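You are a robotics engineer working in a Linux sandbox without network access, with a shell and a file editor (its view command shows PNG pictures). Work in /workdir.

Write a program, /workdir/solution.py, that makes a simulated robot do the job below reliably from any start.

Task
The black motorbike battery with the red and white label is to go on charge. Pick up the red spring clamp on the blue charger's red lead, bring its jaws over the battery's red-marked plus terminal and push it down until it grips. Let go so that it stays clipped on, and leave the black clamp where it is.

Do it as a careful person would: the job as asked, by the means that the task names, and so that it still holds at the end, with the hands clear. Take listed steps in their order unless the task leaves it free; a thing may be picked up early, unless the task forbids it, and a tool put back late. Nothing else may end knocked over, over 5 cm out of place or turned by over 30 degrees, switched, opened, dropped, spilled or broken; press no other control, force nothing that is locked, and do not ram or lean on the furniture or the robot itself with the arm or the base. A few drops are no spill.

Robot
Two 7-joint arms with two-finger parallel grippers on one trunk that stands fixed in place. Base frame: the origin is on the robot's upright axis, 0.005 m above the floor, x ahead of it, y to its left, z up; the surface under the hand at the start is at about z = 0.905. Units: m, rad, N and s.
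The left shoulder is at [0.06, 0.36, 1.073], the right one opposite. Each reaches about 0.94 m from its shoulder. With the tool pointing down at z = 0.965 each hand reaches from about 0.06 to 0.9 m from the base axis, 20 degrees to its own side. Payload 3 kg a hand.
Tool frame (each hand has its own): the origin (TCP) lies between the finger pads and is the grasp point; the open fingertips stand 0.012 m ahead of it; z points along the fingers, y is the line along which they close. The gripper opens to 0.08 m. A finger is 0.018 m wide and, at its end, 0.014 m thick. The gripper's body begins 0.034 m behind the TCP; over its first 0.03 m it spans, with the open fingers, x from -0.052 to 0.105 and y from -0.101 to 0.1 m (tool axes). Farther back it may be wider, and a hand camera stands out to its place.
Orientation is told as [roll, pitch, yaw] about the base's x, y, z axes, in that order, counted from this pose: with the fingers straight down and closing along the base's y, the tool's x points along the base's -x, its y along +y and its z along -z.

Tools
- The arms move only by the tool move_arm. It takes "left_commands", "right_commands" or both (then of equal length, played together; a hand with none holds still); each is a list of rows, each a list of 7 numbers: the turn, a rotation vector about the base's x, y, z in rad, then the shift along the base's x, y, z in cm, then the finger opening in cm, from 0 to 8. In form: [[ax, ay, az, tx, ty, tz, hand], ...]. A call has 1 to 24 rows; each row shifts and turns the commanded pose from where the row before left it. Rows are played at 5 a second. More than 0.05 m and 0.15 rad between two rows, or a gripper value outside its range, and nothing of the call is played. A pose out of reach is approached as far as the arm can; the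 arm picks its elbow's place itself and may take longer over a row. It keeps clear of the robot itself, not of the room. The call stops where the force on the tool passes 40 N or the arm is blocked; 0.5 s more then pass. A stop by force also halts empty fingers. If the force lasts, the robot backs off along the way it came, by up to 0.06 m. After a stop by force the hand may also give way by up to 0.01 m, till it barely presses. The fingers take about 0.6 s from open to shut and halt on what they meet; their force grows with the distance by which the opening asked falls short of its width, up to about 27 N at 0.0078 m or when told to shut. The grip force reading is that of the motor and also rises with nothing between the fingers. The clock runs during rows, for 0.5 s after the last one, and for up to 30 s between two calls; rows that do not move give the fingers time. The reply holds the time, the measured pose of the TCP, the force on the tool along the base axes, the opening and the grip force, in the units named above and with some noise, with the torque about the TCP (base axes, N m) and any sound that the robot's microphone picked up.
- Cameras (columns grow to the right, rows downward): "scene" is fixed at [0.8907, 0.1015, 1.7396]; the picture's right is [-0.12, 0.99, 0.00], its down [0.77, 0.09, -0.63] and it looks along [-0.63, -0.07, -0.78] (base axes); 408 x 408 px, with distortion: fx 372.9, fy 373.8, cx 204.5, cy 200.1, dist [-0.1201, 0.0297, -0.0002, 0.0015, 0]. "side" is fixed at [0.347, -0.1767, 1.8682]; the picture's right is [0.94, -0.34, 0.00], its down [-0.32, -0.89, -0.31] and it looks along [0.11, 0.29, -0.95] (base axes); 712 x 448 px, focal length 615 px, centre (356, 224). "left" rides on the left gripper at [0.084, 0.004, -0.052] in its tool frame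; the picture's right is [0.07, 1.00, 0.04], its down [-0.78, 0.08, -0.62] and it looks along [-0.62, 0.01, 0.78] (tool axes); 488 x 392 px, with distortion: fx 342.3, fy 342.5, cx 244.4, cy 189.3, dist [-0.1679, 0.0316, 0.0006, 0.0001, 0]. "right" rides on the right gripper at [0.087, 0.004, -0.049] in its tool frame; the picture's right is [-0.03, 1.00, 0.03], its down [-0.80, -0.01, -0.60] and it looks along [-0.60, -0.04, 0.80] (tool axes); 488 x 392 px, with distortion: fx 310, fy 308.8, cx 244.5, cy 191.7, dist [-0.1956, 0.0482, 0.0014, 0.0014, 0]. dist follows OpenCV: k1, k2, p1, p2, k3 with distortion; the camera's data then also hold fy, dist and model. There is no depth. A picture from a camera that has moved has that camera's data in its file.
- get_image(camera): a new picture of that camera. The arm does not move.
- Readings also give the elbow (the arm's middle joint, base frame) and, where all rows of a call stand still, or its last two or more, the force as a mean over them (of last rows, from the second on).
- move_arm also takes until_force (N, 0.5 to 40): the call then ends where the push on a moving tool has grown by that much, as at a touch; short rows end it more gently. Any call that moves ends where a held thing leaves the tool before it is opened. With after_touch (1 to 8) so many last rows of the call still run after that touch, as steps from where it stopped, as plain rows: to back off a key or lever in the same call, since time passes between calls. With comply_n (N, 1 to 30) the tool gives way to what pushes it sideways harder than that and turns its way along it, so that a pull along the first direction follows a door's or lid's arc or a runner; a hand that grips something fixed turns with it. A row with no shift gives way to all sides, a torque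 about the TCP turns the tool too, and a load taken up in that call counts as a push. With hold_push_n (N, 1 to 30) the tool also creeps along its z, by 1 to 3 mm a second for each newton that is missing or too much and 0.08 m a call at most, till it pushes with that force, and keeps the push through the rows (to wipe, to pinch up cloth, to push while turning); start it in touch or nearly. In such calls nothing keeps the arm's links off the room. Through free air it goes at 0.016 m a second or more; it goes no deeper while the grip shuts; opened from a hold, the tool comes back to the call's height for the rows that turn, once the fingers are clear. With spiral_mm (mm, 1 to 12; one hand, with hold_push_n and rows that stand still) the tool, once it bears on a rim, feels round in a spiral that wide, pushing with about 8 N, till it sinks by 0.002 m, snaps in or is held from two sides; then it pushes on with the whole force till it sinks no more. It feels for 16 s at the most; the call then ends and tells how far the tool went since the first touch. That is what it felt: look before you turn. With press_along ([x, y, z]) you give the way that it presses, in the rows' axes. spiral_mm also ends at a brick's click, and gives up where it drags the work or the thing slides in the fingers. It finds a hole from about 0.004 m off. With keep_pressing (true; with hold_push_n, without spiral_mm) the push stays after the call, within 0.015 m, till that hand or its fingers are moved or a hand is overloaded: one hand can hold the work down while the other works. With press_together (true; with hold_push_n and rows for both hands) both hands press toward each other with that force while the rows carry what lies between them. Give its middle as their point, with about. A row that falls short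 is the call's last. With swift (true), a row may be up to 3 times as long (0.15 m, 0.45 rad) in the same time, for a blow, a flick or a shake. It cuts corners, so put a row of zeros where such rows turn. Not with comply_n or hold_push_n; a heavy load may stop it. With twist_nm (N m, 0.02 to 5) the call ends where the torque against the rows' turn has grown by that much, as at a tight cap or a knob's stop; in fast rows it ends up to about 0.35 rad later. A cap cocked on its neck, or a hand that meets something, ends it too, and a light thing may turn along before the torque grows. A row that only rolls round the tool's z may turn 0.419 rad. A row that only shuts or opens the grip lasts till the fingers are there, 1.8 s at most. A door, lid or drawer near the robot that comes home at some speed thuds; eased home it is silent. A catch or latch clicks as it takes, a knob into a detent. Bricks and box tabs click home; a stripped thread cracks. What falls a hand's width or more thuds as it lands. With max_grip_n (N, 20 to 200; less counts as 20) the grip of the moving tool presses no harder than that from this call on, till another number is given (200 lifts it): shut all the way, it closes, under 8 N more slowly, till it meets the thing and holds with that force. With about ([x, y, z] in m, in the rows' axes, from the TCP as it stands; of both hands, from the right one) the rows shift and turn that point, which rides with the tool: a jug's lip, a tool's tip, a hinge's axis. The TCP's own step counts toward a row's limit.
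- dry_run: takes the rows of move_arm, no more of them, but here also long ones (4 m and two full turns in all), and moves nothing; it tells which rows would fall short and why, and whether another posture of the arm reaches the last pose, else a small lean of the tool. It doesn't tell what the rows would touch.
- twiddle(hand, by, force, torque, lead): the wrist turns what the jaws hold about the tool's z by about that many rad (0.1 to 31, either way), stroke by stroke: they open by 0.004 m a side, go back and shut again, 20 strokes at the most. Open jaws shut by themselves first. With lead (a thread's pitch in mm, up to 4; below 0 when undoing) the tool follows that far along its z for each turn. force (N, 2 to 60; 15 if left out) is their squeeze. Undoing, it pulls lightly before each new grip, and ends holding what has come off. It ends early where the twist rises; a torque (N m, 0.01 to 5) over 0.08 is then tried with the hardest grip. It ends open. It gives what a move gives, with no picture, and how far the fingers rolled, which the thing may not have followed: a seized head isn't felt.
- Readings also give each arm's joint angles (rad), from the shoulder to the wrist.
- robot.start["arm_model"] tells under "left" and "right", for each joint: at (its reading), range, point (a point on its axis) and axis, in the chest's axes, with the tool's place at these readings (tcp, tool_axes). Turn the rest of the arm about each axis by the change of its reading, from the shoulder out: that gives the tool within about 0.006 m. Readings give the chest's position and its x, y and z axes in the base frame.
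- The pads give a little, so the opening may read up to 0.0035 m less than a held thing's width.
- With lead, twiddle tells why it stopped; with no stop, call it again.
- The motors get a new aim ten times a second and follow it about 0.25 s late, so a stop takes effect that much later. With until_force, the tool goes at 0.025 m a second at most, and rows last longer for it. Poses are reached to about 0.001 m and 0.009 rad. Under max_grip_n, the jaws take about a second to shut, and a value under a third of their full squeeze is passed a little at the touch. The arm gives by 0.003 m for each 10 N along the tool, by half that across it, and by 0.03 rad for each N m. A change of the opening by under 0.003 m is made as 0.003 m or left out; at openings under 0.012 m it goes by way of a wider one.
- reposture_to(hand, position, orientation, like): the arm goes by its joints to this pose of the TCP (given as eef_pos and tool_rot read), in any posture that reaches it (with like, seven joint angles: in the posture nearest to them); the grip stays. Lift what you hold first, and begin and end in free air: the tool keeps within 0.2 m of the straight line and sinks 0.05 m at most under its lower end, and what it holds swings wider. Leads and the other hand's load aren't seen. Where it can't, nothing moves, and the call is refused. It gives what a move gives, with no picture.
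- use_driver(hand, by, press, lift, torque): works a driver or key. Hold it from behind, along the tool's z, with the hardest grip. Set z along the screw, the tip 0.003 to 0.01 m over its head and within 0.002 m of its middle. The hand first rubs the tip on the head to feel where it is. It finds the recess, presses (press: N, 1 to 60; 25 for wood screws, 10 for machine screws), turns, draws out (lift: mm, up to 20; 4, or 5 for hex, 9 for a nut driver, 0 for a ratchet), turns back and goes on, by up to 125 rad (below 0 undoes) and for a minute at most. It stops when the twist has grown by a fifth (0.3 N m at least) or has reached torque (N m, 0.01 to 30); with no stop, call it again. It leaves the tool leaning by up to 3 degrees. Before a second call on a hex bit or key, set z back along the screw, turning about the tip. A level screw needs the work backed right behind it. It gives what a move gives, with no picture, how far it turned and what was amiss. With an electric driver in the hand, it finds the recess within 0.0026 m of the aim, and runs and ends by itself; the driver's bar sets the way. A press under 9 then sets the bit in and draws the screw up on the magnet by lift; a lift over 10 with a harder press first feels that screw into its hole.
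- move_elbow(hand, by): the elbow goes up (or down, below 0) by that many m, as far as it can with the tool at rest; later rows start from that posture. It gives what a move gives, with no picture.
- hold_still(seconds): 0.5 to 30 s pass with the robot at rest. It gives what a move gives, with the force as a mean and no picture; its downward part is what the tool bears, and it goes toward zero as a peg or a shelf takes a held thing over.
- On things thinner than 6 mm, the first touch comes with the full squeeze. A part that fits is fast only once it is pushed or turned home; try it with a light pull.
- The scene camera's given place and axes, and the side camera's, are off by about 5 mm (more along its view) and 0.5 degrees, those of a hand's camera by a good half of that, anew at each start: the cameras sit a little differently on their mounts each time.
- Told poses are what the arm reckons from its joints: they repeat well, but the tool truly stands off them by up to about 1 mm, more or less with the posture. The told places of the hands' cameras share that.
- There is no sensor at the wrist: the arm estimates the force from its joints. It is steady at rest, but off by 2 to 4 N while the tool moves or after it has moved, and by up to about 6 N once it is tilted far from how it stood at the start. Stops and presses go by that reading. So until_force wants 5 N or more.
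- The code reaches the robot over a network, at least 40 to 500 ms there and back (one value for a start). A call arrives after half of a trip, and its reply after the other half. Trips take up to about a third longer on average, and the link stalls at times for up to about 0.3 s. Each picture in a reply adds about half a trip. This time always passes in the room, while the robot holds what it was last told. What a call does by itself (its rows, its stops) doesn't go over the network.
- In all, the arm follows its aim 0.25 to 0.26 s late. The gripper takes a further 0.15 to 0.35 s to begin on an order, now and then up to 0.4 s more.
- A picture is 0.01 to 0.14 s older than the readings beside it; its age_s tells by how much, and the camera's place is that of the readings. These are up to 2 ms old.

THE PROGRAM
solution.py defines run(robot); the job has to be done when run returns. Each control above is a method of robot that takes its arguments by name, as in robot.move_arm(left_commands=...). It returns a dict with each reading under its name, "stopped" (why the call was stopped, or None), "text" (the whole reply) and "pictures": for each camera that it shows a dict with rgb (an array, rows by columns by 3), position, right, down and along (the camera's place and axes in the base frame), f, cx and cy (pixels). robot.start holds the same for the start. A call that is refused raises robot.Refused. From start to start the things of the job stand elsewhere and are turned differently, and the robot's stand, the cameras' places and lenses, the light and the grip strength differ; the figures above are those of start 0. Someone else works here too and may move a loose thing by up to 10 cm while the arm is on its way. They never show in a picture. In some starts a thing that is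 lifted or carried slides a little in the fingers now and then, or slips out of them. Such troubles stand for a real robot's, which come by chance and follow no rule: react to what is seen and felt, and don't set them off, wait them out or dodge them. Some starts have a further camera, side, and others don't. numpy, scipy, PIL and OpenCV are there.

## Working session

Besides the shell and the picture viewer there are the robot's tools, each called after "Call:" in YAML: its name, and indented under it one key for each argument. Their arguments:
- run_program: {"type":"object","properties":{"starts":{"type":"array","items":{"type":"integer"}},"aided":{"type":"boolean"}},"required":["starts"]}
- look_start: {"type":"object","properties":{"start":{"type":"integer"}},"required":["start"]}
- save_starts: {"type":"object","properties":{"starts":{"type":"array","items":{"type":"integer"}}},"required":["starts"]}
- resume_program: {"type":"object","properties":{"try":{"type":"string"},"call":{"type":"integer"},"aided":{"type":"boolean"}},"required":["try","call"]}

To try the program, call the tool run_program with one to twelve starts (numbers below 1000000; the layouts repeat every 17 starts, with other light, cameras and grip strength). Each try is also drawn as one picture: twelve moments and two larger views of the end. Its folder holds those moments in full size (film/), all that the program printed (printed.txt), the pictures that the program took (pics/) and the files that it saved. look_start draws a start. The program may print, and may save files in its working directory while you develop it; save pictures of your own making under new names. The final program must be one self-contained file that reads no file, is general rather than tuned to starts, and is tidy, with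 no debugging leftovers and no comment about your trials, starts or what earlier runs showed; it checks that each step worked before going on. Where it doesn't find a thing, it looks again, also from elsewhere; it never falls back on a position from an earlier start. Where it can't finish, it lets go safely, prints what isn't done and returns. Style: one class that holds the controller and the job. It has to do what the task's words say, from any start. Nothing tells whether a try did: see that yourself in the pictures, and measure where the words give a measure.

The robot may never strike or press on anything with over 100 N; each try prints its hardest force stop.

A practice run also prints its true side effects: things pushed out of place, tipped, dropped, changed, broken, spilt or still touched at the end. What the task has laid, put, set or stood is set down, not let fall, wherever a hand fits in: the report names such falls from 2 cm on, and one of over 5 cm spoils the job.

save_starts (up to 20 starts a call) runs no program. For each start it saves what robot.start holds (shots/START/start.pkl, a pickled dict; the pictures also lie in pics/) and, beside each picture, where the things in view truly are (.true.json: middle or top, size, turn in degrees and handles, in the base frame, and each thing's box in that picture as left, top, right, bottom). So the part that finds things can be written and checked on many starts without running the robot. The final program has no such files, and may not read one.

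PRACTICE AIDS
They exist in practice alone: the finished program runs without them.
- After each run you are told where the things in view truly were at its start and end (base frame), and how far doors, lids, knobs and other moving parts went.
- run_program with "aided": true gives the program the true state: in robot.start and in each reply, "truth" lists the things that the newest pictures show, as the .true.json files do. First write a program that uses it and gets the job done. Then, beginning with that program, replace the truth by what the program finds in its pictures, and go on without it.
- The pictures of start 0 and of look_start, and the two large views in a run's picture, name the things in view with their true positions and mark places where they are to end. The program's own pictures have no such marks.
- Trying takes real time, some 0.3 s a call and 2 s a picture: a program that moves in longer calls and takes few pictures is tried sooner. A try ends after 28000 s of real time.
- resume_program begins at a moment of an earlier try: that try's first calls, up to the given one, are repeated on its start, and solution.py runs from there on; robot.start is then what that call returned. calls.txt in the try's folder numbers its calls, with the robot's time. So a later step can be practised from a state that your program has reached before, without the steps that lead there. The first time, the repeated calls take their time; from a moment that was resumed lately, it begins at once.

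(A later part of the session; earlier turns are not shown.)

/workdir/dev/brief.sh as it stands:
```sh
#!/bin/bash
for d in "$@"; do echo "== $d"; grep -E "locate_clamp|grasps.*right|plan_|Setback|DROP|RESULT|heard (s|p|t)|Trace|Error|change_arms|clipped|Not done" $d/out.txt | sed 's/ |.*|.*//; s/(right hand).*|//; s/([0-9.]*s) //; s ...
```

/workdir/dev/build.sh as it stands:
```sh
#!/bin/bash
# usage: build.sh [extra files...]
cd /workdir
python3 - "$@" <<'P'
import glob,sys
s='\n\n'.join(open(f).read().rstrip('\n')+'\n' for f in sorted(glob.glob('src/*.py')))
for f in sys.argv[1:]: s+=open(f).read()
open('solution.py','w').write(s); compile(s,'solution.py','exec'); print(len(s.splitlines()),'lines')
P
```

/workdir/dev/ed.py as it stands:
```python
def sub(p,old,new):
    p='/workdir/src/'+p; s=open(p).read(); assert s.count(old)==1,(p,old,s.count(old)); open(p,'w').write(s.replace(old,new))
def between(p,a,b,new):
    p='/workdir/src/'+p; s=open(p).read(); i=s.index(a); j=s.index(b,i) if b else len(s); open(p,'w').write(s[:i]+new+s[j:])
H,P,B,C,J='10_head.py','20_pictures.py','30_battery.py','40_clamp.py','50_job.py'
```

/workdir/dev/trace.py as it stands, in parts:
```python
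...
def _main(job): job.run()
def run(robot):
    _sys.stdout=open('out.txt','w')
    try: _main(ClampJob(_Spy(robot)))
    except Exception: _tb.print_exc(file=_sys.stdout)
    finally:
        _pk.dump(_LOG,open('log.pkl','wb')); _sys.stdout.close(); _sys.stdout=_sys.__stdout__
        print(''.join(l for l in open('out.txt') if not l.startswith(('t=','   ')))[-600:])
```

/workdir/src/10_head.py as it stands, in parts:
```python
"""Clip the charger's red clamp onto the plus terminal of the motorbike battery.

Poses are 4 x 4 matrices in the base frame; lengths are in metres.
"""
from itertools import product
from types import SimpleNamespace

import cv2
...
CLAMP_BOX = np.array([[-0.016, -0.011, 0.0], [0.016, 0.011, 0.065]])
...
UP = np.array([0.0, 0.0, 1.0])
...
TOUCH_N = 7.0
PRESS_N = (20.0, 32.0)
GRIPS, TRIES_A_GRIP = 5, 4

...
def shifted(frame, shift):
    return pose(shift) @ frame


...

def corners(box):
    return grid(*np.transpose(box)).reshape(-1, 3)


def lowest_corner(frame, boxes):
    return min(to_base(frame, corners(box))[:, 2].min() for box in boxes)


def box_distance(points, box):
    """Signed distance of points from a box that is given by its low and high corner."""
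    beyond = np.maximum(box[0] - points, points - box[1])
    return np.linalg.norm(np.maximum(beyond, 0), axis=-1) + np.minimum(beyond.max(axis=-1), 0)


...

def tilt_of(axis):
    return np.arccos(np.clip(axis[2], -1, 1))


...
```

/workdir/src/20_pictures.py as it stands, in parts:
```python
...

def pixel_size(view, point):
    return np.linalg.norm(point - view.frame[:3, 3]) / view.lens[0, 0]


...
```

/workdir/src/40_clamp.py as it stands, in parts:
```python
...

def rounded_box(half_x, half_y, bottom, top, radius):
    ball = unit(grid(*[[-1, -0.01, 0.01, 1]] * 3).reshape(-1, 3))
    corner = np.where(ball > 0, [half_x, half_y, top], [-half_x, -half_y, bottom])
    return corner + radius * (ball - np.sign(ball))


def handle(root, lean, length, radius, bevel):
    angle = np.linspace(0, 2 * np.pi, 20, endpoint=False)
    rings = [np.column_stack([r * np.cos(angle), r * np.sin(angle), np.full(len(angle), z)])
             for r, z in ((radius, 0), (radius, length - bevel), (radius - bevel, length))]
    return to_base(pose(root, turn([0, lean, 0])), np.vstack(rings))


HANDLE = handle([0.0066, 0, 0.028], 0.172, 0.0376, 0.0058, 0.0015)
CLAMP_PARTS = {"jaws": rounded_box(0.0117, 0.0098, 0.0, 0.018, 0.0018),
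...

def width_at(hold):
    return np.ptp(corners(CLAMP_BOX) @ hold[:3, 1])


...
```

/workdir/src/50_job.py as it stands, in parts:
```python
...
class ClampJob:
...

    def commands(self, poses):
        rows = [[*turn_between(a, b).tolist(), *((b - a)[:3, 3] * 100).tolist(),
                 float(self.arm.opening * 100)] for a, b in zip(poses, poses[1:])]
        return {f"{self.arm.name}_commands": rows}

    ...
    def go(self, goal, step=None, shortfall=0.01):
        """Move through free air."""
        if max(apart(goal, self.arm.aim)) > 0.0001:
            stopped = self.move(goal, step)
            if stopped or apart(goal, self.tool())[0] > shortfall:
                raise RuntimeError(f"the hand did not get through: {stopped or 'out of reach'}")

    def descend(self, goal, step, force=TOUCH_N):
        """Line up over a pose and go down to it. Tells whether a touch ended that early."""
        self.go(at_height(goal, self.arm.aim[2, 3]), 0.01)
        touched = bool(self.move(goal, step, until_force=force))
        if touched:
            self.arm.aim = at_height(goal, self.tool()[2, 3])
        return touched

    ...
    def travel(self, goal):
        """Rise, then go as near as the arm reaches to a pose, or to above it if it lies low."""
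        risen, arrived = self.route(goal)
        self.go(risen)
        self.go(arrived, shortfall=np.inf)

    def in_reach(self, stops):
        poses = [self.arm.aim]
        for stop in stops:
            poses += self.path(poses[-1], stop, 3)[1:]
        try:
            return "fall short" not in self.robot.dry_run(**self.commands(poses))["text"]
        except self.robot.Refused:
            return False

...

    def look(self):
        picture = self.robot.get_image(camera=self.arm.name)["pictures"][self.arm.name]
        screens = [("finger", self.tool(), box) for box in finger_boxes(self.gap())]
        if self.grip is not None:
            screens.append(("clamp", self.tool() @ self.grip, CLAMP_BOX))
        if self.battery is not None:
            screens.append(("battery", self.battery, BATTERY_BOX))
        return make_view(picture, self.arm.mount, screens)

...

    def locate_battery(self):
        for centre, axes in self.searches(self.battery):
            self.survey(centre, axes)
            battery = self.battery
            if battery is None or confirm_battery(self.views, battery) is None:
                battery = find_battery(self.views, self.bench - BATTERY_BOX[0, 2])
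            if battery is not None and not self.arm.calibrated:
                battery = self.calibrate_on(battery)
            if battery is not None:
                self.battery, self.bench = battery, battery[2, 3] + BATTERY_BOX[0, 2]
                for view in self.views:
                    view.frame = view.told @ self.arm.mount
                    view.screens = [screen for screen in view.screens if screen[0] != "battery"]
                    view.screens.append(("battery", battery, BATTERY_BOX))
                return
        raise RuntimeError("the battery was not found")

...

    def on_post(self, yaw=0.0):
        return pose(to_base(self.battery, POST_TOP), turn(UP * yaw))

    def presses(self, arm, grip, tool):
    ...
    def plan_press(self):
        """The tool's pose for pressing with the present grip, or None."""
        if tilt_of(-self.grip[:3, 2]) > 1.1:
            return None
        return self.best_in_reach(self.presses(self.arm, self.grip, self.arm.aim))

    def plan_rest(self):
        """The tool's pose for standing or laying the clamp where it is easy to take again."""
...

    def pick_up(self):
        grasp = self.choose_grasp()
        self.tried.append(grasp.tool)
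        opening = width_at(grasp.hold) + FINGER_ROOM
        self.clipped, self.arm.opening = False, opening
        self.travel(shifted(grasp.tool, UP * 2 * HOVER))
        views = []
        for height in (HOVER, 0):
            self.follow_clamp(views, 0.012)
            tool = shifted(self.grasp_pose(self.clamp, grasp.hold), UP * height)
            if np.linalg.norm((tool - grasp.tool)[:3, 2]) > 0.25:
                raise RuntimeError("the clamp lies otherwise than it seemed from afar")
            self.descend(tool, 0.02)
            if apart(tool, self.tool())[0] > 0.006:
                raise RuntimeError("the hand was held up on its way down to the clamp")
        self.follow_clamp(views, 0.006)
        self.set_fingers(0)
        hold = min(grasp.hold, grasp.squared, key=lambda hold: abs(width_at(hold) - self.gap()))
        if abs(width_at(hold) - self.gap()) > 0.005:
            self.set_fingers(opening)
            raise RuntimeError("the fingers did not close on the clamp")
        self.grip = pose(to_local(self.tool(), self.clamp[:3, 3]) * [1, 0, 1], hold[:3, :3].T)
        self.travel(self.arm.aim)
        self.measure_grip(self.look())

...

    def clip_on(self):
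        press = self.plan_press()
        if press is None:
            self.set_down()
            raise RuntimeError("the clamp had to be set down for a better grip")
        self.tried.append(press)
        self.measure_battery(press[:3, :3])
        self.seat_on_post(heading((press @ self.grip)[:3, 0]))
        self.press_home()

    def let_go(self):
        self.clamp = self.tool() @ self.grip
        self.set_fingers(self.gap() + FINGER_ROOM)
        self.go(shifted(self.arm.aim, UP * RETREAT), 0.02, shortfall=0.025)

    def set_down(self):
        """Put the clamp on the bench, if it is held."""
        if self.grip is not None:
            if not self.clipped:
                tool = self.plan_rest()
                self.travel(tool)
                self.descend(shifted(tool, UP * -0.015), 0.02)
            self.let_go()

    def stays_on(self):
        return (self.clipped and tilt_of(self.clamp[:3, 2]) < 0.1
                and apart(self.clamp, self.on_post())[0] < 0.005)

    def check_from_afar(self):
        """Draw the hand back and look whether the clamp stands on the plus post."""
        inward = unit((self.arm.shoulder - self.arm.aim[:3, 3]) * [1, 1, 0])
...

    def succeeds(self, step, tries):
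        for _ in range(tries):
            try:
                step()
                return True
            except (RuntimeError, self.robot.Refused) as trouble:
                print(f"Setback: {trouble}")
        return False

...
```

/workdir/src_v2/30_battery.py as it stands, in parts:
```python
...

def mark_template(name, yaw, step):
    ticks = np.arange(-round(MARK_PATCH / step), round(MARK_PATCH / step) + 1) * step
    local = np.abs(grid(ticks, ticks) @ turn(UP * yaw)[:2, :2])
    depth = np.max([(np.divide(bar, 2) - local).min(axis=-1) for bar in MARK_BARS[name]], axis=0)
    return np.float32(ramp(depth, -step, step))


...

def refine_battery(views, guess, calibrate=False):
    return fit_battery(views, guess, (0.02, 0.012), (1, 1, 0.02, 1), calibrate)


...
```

```bash
cd /workdir/dev; python3 - <<'E'
from ed import *
sub(H,'''motorbike battery.

Poses''','''motorbike battery.

A hand camera finds the battery by the plus and the minus on its lid, and the clamp by its
outline. The hand takes the clamp, sees how it sits in the fingers, lowers it onto the plus post,
pushes until it grips, lets go and looks whether it stays on.

Poses''')
sub(H,'GRIPS, TRIES_A_GRIP = 5, 4','ROUNDS, TRIES_A_ROUND = 5, 4    # after a round without success the clamp is set down')
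sub(H,'PRESS_N = (20.0, 32.0)','PRESS_N = (20.0, 32.0)  # the harder push follows only if the lighter one is not enough')
sub(H,'''def corners(box):
''','''def corners(box):
    """All eight corners of a box that is given by its low and its high corner."""
''')
sub(H,'"""Signed distance of points from a box that is given by its low and high corner."""','"""Distance of points from a box; below zero inside it."""')
sub(H,'''def tilt_of(axis):
''','''def tilt_of(axis):
    """The angle between a unit vector and the vertical."""
''')
sub(P,'''def pixel_size(view, point):
''','''def pixel_size(view, point):
    """The length that one pixel covers at a point."""
''')
sub(B,'''def mark_template(name, yaw, step):
''','''def mark_template(name, yaw, step):
    """The plus or the minus as seen from above, with `step` metres a pixel."""
''')
sub(B,'''def refine_battery(views, guess, calibrate=False):
''','''def refine_battery(views, guess, calibrate=False):
    """Fit the battery from a guess that may be a couple of centimetres off."""
''')
sub(C,'''def rounded_box(half_x, half_y, bottom, top, radius):
''','''def rounded_box(half_x, half_y, bottom, top, radius):
    """Points whose convex hull is a box with rounded edges."""
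''')
sub(C,'''def handle(root, lean, length, radius, bevel):
''','''def leaning_rod(root, lean, length, radius, bevel):
    """Points whose convex hull is a round rod with a bevelled end."""
''')
sub(C,'HANDLE = handle(','HANDLE = leaning_rod(')
sub(C,'''def width_at(hold):
''','''def width_at(hold):
    """How wide the clamp is between the fingers."""
''')
sub(J,'''    def commands(self, poses):
''','''    def commands(self, poses):
        """The rows that lead this arm through poses, as an argument of the robot's calls."""
''')
sub(J,'''    def in_reach(self, stops):
''','''    def rise(self):
        self.travel(self.arm.aim)

    def in_reach(self, stops):
''')
sub(J,'''        self.travel(self.arm.aim)
        self.measure_grip''','''        self.rise()
        self.measure_grip''')
sub(J,'''    def look(self):
''','''    def look(self):
        """A new view from this hand's camera, with what is known to be in its way."""
''')
sub(J,'''    def locate_battery(self):
''','''    def locate_battery(self):
        """Survey place after place until the battery shows; its lid gives the bench's height."""
''')
sub(J,'''    def on_post(self, yaw=0.0):
''','''    def on_post(self, yaw=0.0):
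        """The pose of the clamp when it stands on the plus post."""
''')
sub(J,'''    def pick_up(self):
''','''    def pick_up(self):
        """Come down on the clamp while watching it, grip it, lift it and see that it came."""
''')
sub(J,'''    def clip_on(self):
        press = self.plan_press()
        if press is None:
            self.set_down()
''','''    def clip_on(self):
        """Bring the held clamp over the plus post and push it on."""
        press = self.plan_press()
        if press is None:
            self.set_aside()
''')
between(J,'    def set_down(self):','    def stays_on','''    def set_down(self):
        """If the clamp is held, lower it until it touches down, and let go."""
        if self.grip is not None:
            if not self.clipped:
                height = lowest_corner(self.arm.aim @ self.grip, [CLAMP_BOX]) - self.bench
                self.descend(shifted(self.arm.aim, -UP * (height + 0.013)), 0.02)
            self.let_go()

    def set_aside(self):
        """If the clamp is held, put it on a free part of the bench."""
        if self.grip is not None and not self.clipped:
            self.travel(self.plan_rest())
        self.set_down()

''')
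between(J,'    def succeeds(self','def run(robot)','''    def succeeds(self, step, tries=2):
        """Try a step until it works or the tries are used up."""
        for _ in range(tries):
            try:
                step()
                return True
            except (RuntimeError, self.robot.Refused) as trouble:
                print(f"Setback: {trouble}")
        return False

    def run(self):
        self.succeeds(self.change_arms)     # the left arm makes way for the right one
        for _ in range(ROUNDS):
            if self.succeeds(self.attempt, TRIES_A_ROUND):
                print("The red clamp is clipped to the plus terminal.")
                return
            if not self.succeeds(self.set_aside):
                self.succeeds(self.set_down)
        self.succeeds(self.rise)
        print("Not done: the red clamp is not clipped to the plus terminal.")


''')
E
cat > giveup.py <<'E'

def _main(job):
    global ROUNDS,TRIES_A_ROUND
    ROUNDS,TRIES_A_ROUND=2,1
    def fail(): raise RuntimeError('forced')
    job.press_home=fail
    job.run()
E
cd ..; awk 'length>100' src/*.py; dev/build.sh dev/trace.py dev/giveup.py
```

```text
1183 lines
```

Call:
run_program:
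  starts: [9,26]
  aided: true

```text
start 9: the program ran to its end; ended at 221 s after 99 calls; force stops 0; side effects: none; picture: runs/027_start9/film.png
truly, at the start (base frame, m): motorbike battery middle [0.649, 0.065, 0.976], turned -167.0 degrees; battery pack middle [0.674, -0.188, 0.943], turned -90.0 degrees; battery pack middle [0.637, -0.319, 0.943], turned -27.0 degrees; red charging clamp middle [0.677, -0.092, 0.946], turned -86.0 degrees; tail light bulb middle [0.588, 0.18, 0.937], turned -70.0 degrees; tester switch middle [0.88, -0.202, 0.984], turned to -0.0 degrees (shut 0.0, open 50.0); black charging clamp middle [0.656, 0.177, 0.946], turned -86.0 degrees; fuse middle [0.604, 0.252, 0.916], turned -132.0 degrees; battery charger switch middle [0.877, -0.047, 1.007], turned to -0.0 degrees (shut 0.0, open 50.0); used spark plug middle [0.589, 0.398, 0.962], turned -86.0 degrees; spark test button middle [0.674, 0.359, 0.95], slid to -0.0 (shut 0.0, open 0.005); new spark plug middle [0.586, 0.438, 0.962], turned -86.0 degrees; 5 a fuses drawer middle [1.046, -0.234, 1.25], slid to 0.0 (shut 0.0, open 0.112); red charging lead middle [0.825, -0.067, 0.918]; blue lugs drawer middle [1.046, -0.234, 1.322], slid to 0.0 (shut 0.0, open 0.112); spark plug stand middle [0.587, 0.418, 0.933], turned -86.0 degrees
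truly, at the end (base frame, m): motorbike battery middle [0.649, 0.065, 0.976], turned -167.0 degrees; red charging clamp middle [0.616, -0.091, 0.946], turned -90.0 degrees; battery pack middle [0.674, -0.188, 0.943], turned -90.0 degrees; red charging lead middle [0.793, -0.072, 0.918]; battery pack middle [0.637, -0.319, 0.943], turned -27.0 degrees; battery charger switch middle [0.877, -0.047, 1.007], turned to -0.0 degrees (shut 0.0, open 50.0); charger voltage dial middle [0.872, 0.028, 0.974], turned to 0.0 degrees (shut 0.0, open 60.0); tester switch middle [0.88, -0.202, 0.984], turned to -0.0 degrees (shut 0.0, open 50.0); black charging clamp middle [0.656, 0.177, 0.946], turned -86.0 degrees; tail light bulb middle [0.588, 0.18, 0.937], turned -70.0 degrees; black charging lead middle [0.808, 0.157, 0.918]; battery charger middle [0.937, 0.043, 1.011], turned -86.0 degrees; fuse middle [0.604, 0.252, 0.916], turned -132.0 degrees; sooty spark plug middle [0.583, 0.477, 0.962], turned -86.0 degrees; new spark plug middle [0.586, 0.438, 0.962], turned -86.0 degrees; ring terminal middle [0.994, 0.002, 1.211], turned -84.0 degrees
truly, parts that move: tester switch turns from 0 (shut) to 50 (open) degrees: -0 at the start, -0 to -0 on the way, -0 at the end; battery charger switch turns from 0 (shut) to 50 (open) degrees: -0 at the start, -0 to -0 on the way, -0 at the end; spark test button slides from 0 (shut) to 5 (open) mm: -0 at the start, -0 to -0 on the way, -0 at the end; 5 a fuses drawer slides from 0 (shut) to 112 (open) mm: 0 at the start, 0 to 0 on the way, 0 at the end; blue lugs drawer slides from 0 (shut) to 112 (open) mm: 0 at the start, 0 to 0 on the way, 0 at the end; plug blast button slides from 0 (shut) to 5 (open) mm: -0 at the start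, -0 to -0 on the way, -0 at the end; charger voltage dial turns from 0 (shut) to 60 (open) degrees: 0 at the start, 0 to 0 on the way, 0 at the end
Setback: forced
Setback: forced
Not done: the red clamp is not clipped to the plus terminal.

start 26: the program ran to its end; ended at 188 s after 104 calls; force stops 0; side effects: clamp red tipped; picture: runs/027_start26/film.png
truly, at the start (base frame, m): motorbike battery middle [0.749, 0.073, 0.973], turned -167.0 degrees; tail light bulb middle [0.688, 0.188, 0.934], turned -69.0 degrees; black charging clamp middle [0.756, 0.185, 0.943], turned -86.0 degrees; fuse middle [0.704, 0.26, 0.913], turned -132.0 degrees; used spark plug middle [0.688, 0.406, 0.959], turned -86.0 degrees; battery pack middle [0.737, -0.311, 0.94], turned -27.0 degrees; new spark plug middle [0.685, 0.445, 0.959], turned -86.0 degrees; battery pack middle [0.774, -0.18, 0.94], turned -90.0 degrees; spark plug stand middle [0.687, 0.425, 0.93], turned -86.0 degrees; spark test button middle [0.774, 0.367, 0.947], slid to -0.0 (shut 0.0, open 0.005)
truly, at the end (base frame, m): motorbike battery middle [0.749, 0.073, 0.973], turned -167.0 degrees; red charging clamp middle [0.74, -0.074, 0.927], turned 58.0 degrees; battery pack middle [0.774, -0.18, 0.94], turned -90.0 degrees; red charging lead middle [0.889, -0.003, 0.966]; battery pack middle [0.737, -0.311, 0.94], turned -27.0 degrees; battery charger switch middle [0.977, -0.039, 1.003], turned to -0.0 degrees (shut 0.0, open 50.0); charger voltage dial middle [0.971, 0.036, 0.971], turned to 0.0 degrees (shut 0.0, open 60.0); tester switch middle [0.98, -0.194, 0.981], turned to -0.0 degrees (shut 0.0, open 50.0); black charging clamp middle [0.756, 0.185, 0.943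], turned -86.0 degrees; tail light bulb middle [0.688, 0.188, 0.934], turned -69.0 degrees; black charging lead middle [0.908, 0.165, 0.914]; battery charger middle [1.037, 0.051, 1.007], turned -86.0 degrees; fuse middle [0.704, 0.26, 0.913], turned -132.0 degrees; socket middle [0.491, 0.751, 0.926], turned -86.0 degrees; ring terminal middle [1.096, 0.051, 1.208], turned -109.0 degrees; tool pack charger middle [0.914, -0.44, 0.942], turned -86.0 degrees
truly, parts that move: spark test button slides from 0 (shut) to 5 (open) mm: -0 at the start, -0 to -0 on the way, -0 at the end; charger voltage dial turns from 0 (shut) to 60 (open) degrees: 0 at the start, 0 to 0 on the way, 0 at the end; battery charger switch turns from 0 (shut) to 50 (open) degrees: -0 at the start, -0 to -0 on the way, -0 at the end; tester switch turns from 0 (shut) to 50 (open) degrees: -0 at the start, -0 to -0 on the way, -0 at the end
Setback: forced
Setback: forced
Not done: the red clamp is not clipped to the plus terminal.
```

```bash
cd /workdir; dev/brief.sh runs/027_*
```

```text
== runs/027_start26
t=2.6 change_arms 
t=38.5 locate_clamp [776.27 -83.28 944.63] z [ 0. -0.  1.] err [0.27 0.72 1.63] tilt 0
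t=38.5 grasps right 5.5 w22 h45 p-0.30 yaw0.1
t=60.8 plan_press yaw 0.08 lean [ 0.02 -0.31  0.  ] stretch 0.648
Setback: forced
t=71.1 plan_rest [716.17 -83.24 959.3 ] clamp z [ 0. -0.  1.] yaw 0.79
t=119.2 locate_clamp [718.52 -82.37 944.95] z [-0.  0.  1.] err [-0.48  0.63  1.95] tilt 0
t=119.2 grasps right 2.0 w32 h45 p0.30 yaw1.9
t=143.6 plan_press yaw 3.07 lean [-0.02 -0.3   0.  ] stretch 0.653
Setback: forced
t=157.7 plan_rest [716.17 -83.24 958.91] clamp z [0. 0. 1.] yaw 2.36
Not done: the red clamp is not clipped to the plus terminal.
== runs/027_start9
t=2.8 change_arms 
t=44.9 locate_clamp [676.77 -91.46 944.31] z [ 0.01 -0.    1.  ] err [-0.23  0.54 -1.69] tilt 0
t=44.9 grasps right 0.1 w32 h45 p0.00 yaw1.6
t=74.2 plan_press yaw 1.64 lean [-0.01 -0.    0.  ] stretch 0.629
Setback: forced
t=88.2 plan_rest [676.58 -91.35 962.31] clamp z [-0.01 -0.    1.  ] yaw 1.57
t=145.3 locate_clamp [675.64 -90.49 945.44] z [ 0. -0.  1.] err [-0.36  0.51 -0.56] tilt 0
t=145.3 grasps right 0.1 w32 h45 p0.00 yaw1.6
t=176.4 plan_press yaw 1.58 lean [-0.02  0.    0.  ] stretch 0.631
Setback: forced
t=189.8 plan_rest [616.58 -91.35 960.44] clamp z [-0.01  0.    1.  ] yaw 1.57
Not done: the red clamp is not clipped to the plus terminal.
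```

```bash
cd /workdir/dev; python3 - <<'E'
from ed import *
sub(J,'''            self.set_aside()
            raise''','''            self.travel(self.plan_rest())
            self.set_down()
            raise''')
between(J,'    def set_aside(self):','    def stays_on','''    def put_back(self):
        """If the clamp is held, set it down where it was taken from."""
        if self.grip is not None and not self.clipped:
            self.travel(self.clamp @ np.linalg.inv(self.grip))
        self.set_down()

''')
sub(J,'self.succeeds(self.set_aside)','self.succeeds(self.put_back)')
E
cd ..; dev/build.sh dev/trace.py dev/giveup.py
```

```text
1184 lines
```

Call:
run_program:
  starts: [26]
  aided: true

```text
start 26: the program ran to its end; ended at 134 s after 87 calls; force stops 0; side effects: none; picture: runs/028_start26/film.png
truly, at the start (base frame, m): motorbike battery middle [0.749, 0.073, 0.973], turned -167.0 degrees; tail light bulb middle [0.688, 0.188, 0.934], turned -69.0 degrees; black charging clamp middle [0.756, 0.185, 0.943], turned -86.0 degrees; fuse middle [0.704, 0.26, 0.913], turned -132.0 degrees; used spark plug middle [0.688, 0.406, 0.959], turned -86.0 degrees; battery pack middle [0.737, -0.311, 0.94], turned -27.0 degrees; new spark plug middle [0.685, 0.445, 0.959], turned -86.0 degrees; battery pack middle [0.774, -0.18, 0.94], turned -90.0 degrees; spark plug stand middle [0.687, 0.425, 0.93], turned -86.0 degrees; spark test button middle [0.774, 0.367, 0.947], slid to -0.0 (shut 0.0, open 0.005)
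truly, at the end (base frame, m): motorbike battery middle [0.749, 0.073, 0.973], turned -167.0 degrees; red charging clamp middle [0.775, -0.084, 0.943], turned -85.0 degrees; battery pack middle [0.774, -0.18, 0.94], turned -90.0 degrees; battery charger switch middle [0.977, -0.039, 1.003], turned to -0.0 degrees (shut 0.0, open 50.0); red charging lead middle [0.924, -0.057, 0.914]; tester switch middle [0.98, -0.194, 0.981], turned to -0.0 degrees (shut 0.0, open 50.0); charger voltage dial middle [0.971, 0.036, 0.971], turned to 0.0 degrees (shut 0.0, open 60.0); battery pack middle [0.737, -0.311, 0.94], turned -27.0 degrees; black charging clamp middle [0.756, 0.185, 0.943], turned -86.0 degrees; battery charger middle [1.037, 0.051, 1.007], turned -86.0 degrees; tail light bulb middle [0.688, 0.188, 0.934], turned -69.0 degrees; black charging lead middle [0.908, 0.165, 0.914]; ring terminal middle [1.096, 0.051, 1.208], turned -109.0 degrees; fuse middle [0.704, 0.26, 0.913], turned -132.0 degrees; open parts bin middle [1.129, 0.045, 1.226], turned -86.0 degrees; socket middle [0.491, 0.751, 0.926], turned -86.0 degrees
truly, parts that move: spark test button slides from 0 (shut) to 5 (open) mm: -0 at the start, -0 to -0 on the way, -0 at the end; charger voltage dial turns from 0 (shut) to 60 (open) degrees: 0 at the start, 0 to 0 on the way, 0 at the end; battery charger switch turns from 0 (shut) to 50 (open) degrees: -0 at the start, -0 to -0 on the way, -0 at the end; tester switch turns from 0 (shut) to 50 (open) degrees: -0 at the start, -0 to -0 on the way, -0 at the end
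Setback: the clamp slipped out of the fingers
Setback: forced
Not done: the red clamp is not clipped to the plus terminal.
```

```bash
cd /workdir; dev/brief.sh runs/028_*; dev/build.sh; python3 -m pyflakes solution.py 2>&1 | head; python3 - <<'P'
import re,ast
s=open('/workdir/solution.py').read(); t=ast.parse(s)
names=[n.name for n in ast.walk(t) if isinstance(n,ast.FunctionDef)]+[x.id for n in t.body if isinstance(n,ast.Assign) for tg in n.targets for x in ast.walk(tg) if isinstance(x,ast.Name)]
print('unused:',[n for n in names if len(re.findall(r'\b'+n+r'\b',s))<2])
print([l for l in s.splitlines() if len(l)>100])
P
```

```text
== runs/028_start26
t=3.4 change_arms 
t=38.0 locate_clamp [776.22 -83.44 942.87] z [0. 0. 1.] err [ 0.22  0.56 -0.13] tilt 0
t=38.0 grasps right 5.5 w22 h45 p-0.30 yaw0.1
Setback: the clamp slipped out of the fingers
t=82.8 locate_clamp [773.61 -82.73 943.79] z [-0. -0.  1.] err [-0.39  1.27  0.79] tilt 0
t=82.8 grasps right 6.7 w22 h54 p-0.30 yaw0.1
t=105.7 plan_press yaw 0.08 lean [ 0.02 -0.29  0.  ] stretch 0.656
Setback: forced
Not done: the red clamp is not clipped to the plus terminal.
1118 lines
python3.13: No module named pyflakes
unused: ['__init__']
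[]
```

```bash
cd /workdir; md5sum solution.py; sed -n 1,55p solution.py; sed -n '/def clip_on/,$p' solution.py; grep -nE "truth|open\(|pickle|print" solution.py; python3 -c "print([n%17 for n in (52341,73019,190877,204562,318903,447215,560148,623790,701456,845023,912678,998301)])"
```

```text
a0e788e9897a86fbe3a1e7c6d168f1e3  solution.py
"""Clip the charger's red clamp onto the plus terminal of the motorbike battery.

A hand camera finds the battery by the plus and the minus on its lid, and the clamp by its
outline. The hand takes the clamp, sees how it sits in the fingers, lowers it onto the plus post,
pushes until it grips, lets go and looks whether it stays on.

Poses are 4 x 4 matrices in the base frame; lengths are in metres.
"""
from itertools import product
from types import SimpleNamespace

import cv2
import numpy as np
from scipy import ndimage
from scipy.optimize import least_squares
from scipy.spatial import cKDTree
from scipy.spatial.transform import Rotation

# The battery's frame: origin in the middle of the lid, x toward the plus end, z up.
BATTERY_BOX = np.array([[-0.0765, -0.045, -0.110], [0.0765, 0.045, 0.0]])
MARK_AT = {"plus": np.array([0.030, 0.0012, 0]), "minus": np.array([-0.0306, 0.0051, 0])}
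MARK_BARS = {"plus": [(0.014, 0.003), (0.003, 0.014)], "minus": [(0.0125, 0.0058)]}
MARK_PATCH = 0.010                      # half the side of the bare square round a mark
MARK_COLOUR = np.float32([2, -1, 0])    # weights of R, G and B that make both marks bright
POST_TOP = np.array([0.055, 0.0, 0.014])
MOUNT_SLACK = (0.004, 0.004, 0.006, 0.005, 0.005, 0.005)    # of a hand camera's told pose

# The clamp's frame: origin under the jaws, z toward the handles, x along their spread.
CLAMP_BOX = np.array([[-0.016, -0.011, 0.0], [0.016, 0.011, 0.065]])
CLAMP_MIDDLE = np.array([0.0, 0.0, 0.04])
RESTING_SLACK = (0.02, 0.02, 0.003, 0.15, 0.15, 1.0)    # shifts and turns along the base's axes
HELD_SLACK = (0.005, 0.003, 0.005, 0.03, 0.2, 0.004)    # the same along the tool's axes
GOOD_FIT = 0.5          # share of the clamp's outline that has to show in a picture

UP = np.array([0.0, 0.0, 1.0])
TOOL_DOWN = np.diag([-1.0, 1.0, -1.0])
SIDE = {"right": -1.0, "left": 1.0}
WRIST_BACK, WRIST_ASIDE = 0.207, 0.088    # from the TCP to the wrist joint
EASY_STRETCH = 0.68                       # from the shoulder to the wrist joint
EASY_TWIST = 2.5                          # of the hand from the middle of its range
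WIDE_OPEN = 0.08

ROUGH_BENCH_Z = 0.91    # only aims the first looks; the bench's height is then measured
SEARCH_CENTRES = [(0.53, 0.0), (0.68, 0.05), (0.40, 0.05), (0.55, 0.22), (0.55, -0.22)]
TRAVEL_HEIGHT = 0.155   # of the lowest point of hand and load over the bench
HOVER = 0.05            # of the open hand over its grasp
FINGER_ROOM = 0.022     # by which the open fingers stand wider than the clamp
GRASP_BEARINGS = np.arange(16) * np.pi / 8
GRASP_PITCHES = (0, 0.15, -0.15, 0.3, -0.3, 0.5, -0.5, -0.8, -0.92, 1.57, -1.57)
GRASP_HEIGHTS = (0.045, 0.054)
DETOUR_COST = 15        # of setting the clamp down to grip it anew
RETREAT = 0.07          # by which the open hand rises to clear the clamp
TOUCH_N = 7.0
PRESS_N = (20.0, 32.0)  # the harder push follows only if the lighter one is not enough
ROUNDS, TRIES_A_ROUND = 5, 4    # after a round without success the clamp is set down
    def clip_on(self):
        """Bring the held clamp over the plus post and push it on."""
        press = self.plan_press()
        if press is None:
            self.travel(self.plan_rest())
            self.set_down()
            raise RuntimeError("the clamp had to be set down for a better grip")
        self.tried.append(press)
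        self.measure_battery(press[:3, :3])
        self.seat_on_post(heading((press @ self.grip)[:3, 0]))
        self.press_home()

    def let_go(self):
        self.clamp = self.tool() @ self.grip
        self.set_fingers(self.gap() + FINGER_ROOM)
        self.go(shifted(self.arm.aim, UP * RETREAT), 0.02, shortfall=0.025)

    def set_down(self):
        """If the clamp is held, lower it until it touches down, and let go."""
        if self.grip is not None:
            if not self.clipped:
                height = lowest_corner(self.arm.aim @ self.grip, [CLAMP_BOX]) - self.bench
                self.descend(shifted(self.arm.aim, -UP * (height + 0.013)), 0.02)
            self.let_go()

    def put_back(self):
        """If the clamp is held, set it down where it was taken from."""
        if self.grip is not None and not self.clipped:
            self.travel(self.clamp @ np.linalg.inv(self.grip))
        self.set_down()

    def stays_on(self):
        return (self.clipped and tilt_of(self.clamp[:3, 2]) < 0.1
                and apart(self.clamp, self.on_post())[0] < 0.005)

    def check_from_afar(self):
        """Draw the hand back and look whether the clamp stands on the plus post."""
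        inward = unit((self.arm.shoulder - self.arm.aim[:3, 3]) * [1, 1, 0])
        views = [self.look()] + self.look_from([shifted(self.arm.aim, 0.06 * (UP + inward))])
        fit = fit_clamp(views, self.on_post(heading(self.clamp[:3, 0])))
        self.clamp = fit.pose
        if fit.quality < GOOD_FIT or not self.stays_on():
            raise RuntimeError("the clamp is not seen to stay on the post")

    def attempt(self):
        """Do what is left of the job."""
        if self.grip is None:
            self.locate_battery()
            self.locate_clamp()
            if self.stays_on():
                return
            self.pick_up()
        if not self.clipped:
            self.clip_on()
        self.let_go()
        self.check_from_afar()

    def succeeds(self, step, tries=2):
        """Try a step until it works or the tries are used up."""
        for _ in range(tries):
            try:
                step()
                return True
            except (RuntimeError, self.robot.Refused) as trouble:
                print(f"Setback: {trouble}")
        return False

    def run(self):
        self.succeeds(self.change_arms)     # the left arm makes way for the right one
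        for _ in range(ROUNDS):
            if self.succeeds(self.attempt, TRIES_A_ROUND):
                print("The red clamp is clipped to the plus terminal.")
                return
            if not self.succeeds(self.put_back):
                self.succeeds(self.set_down)
        self.succeeds(self.rise)
        print("Not done: the red clamp is not clipped to the plus terminal.")


def run(robot):
    ClampJob(robot).run()
1102:                print(f"Setback: {trouble}")
1109:                print("The red clamp is clipped to the plus terminal.")
1114:        print("Not done: the red clamp is not clipped to the plus terminal.")
[15, 4, 1, 1, 0, 13, 15, 9, 2, 4, 16, 10]
```

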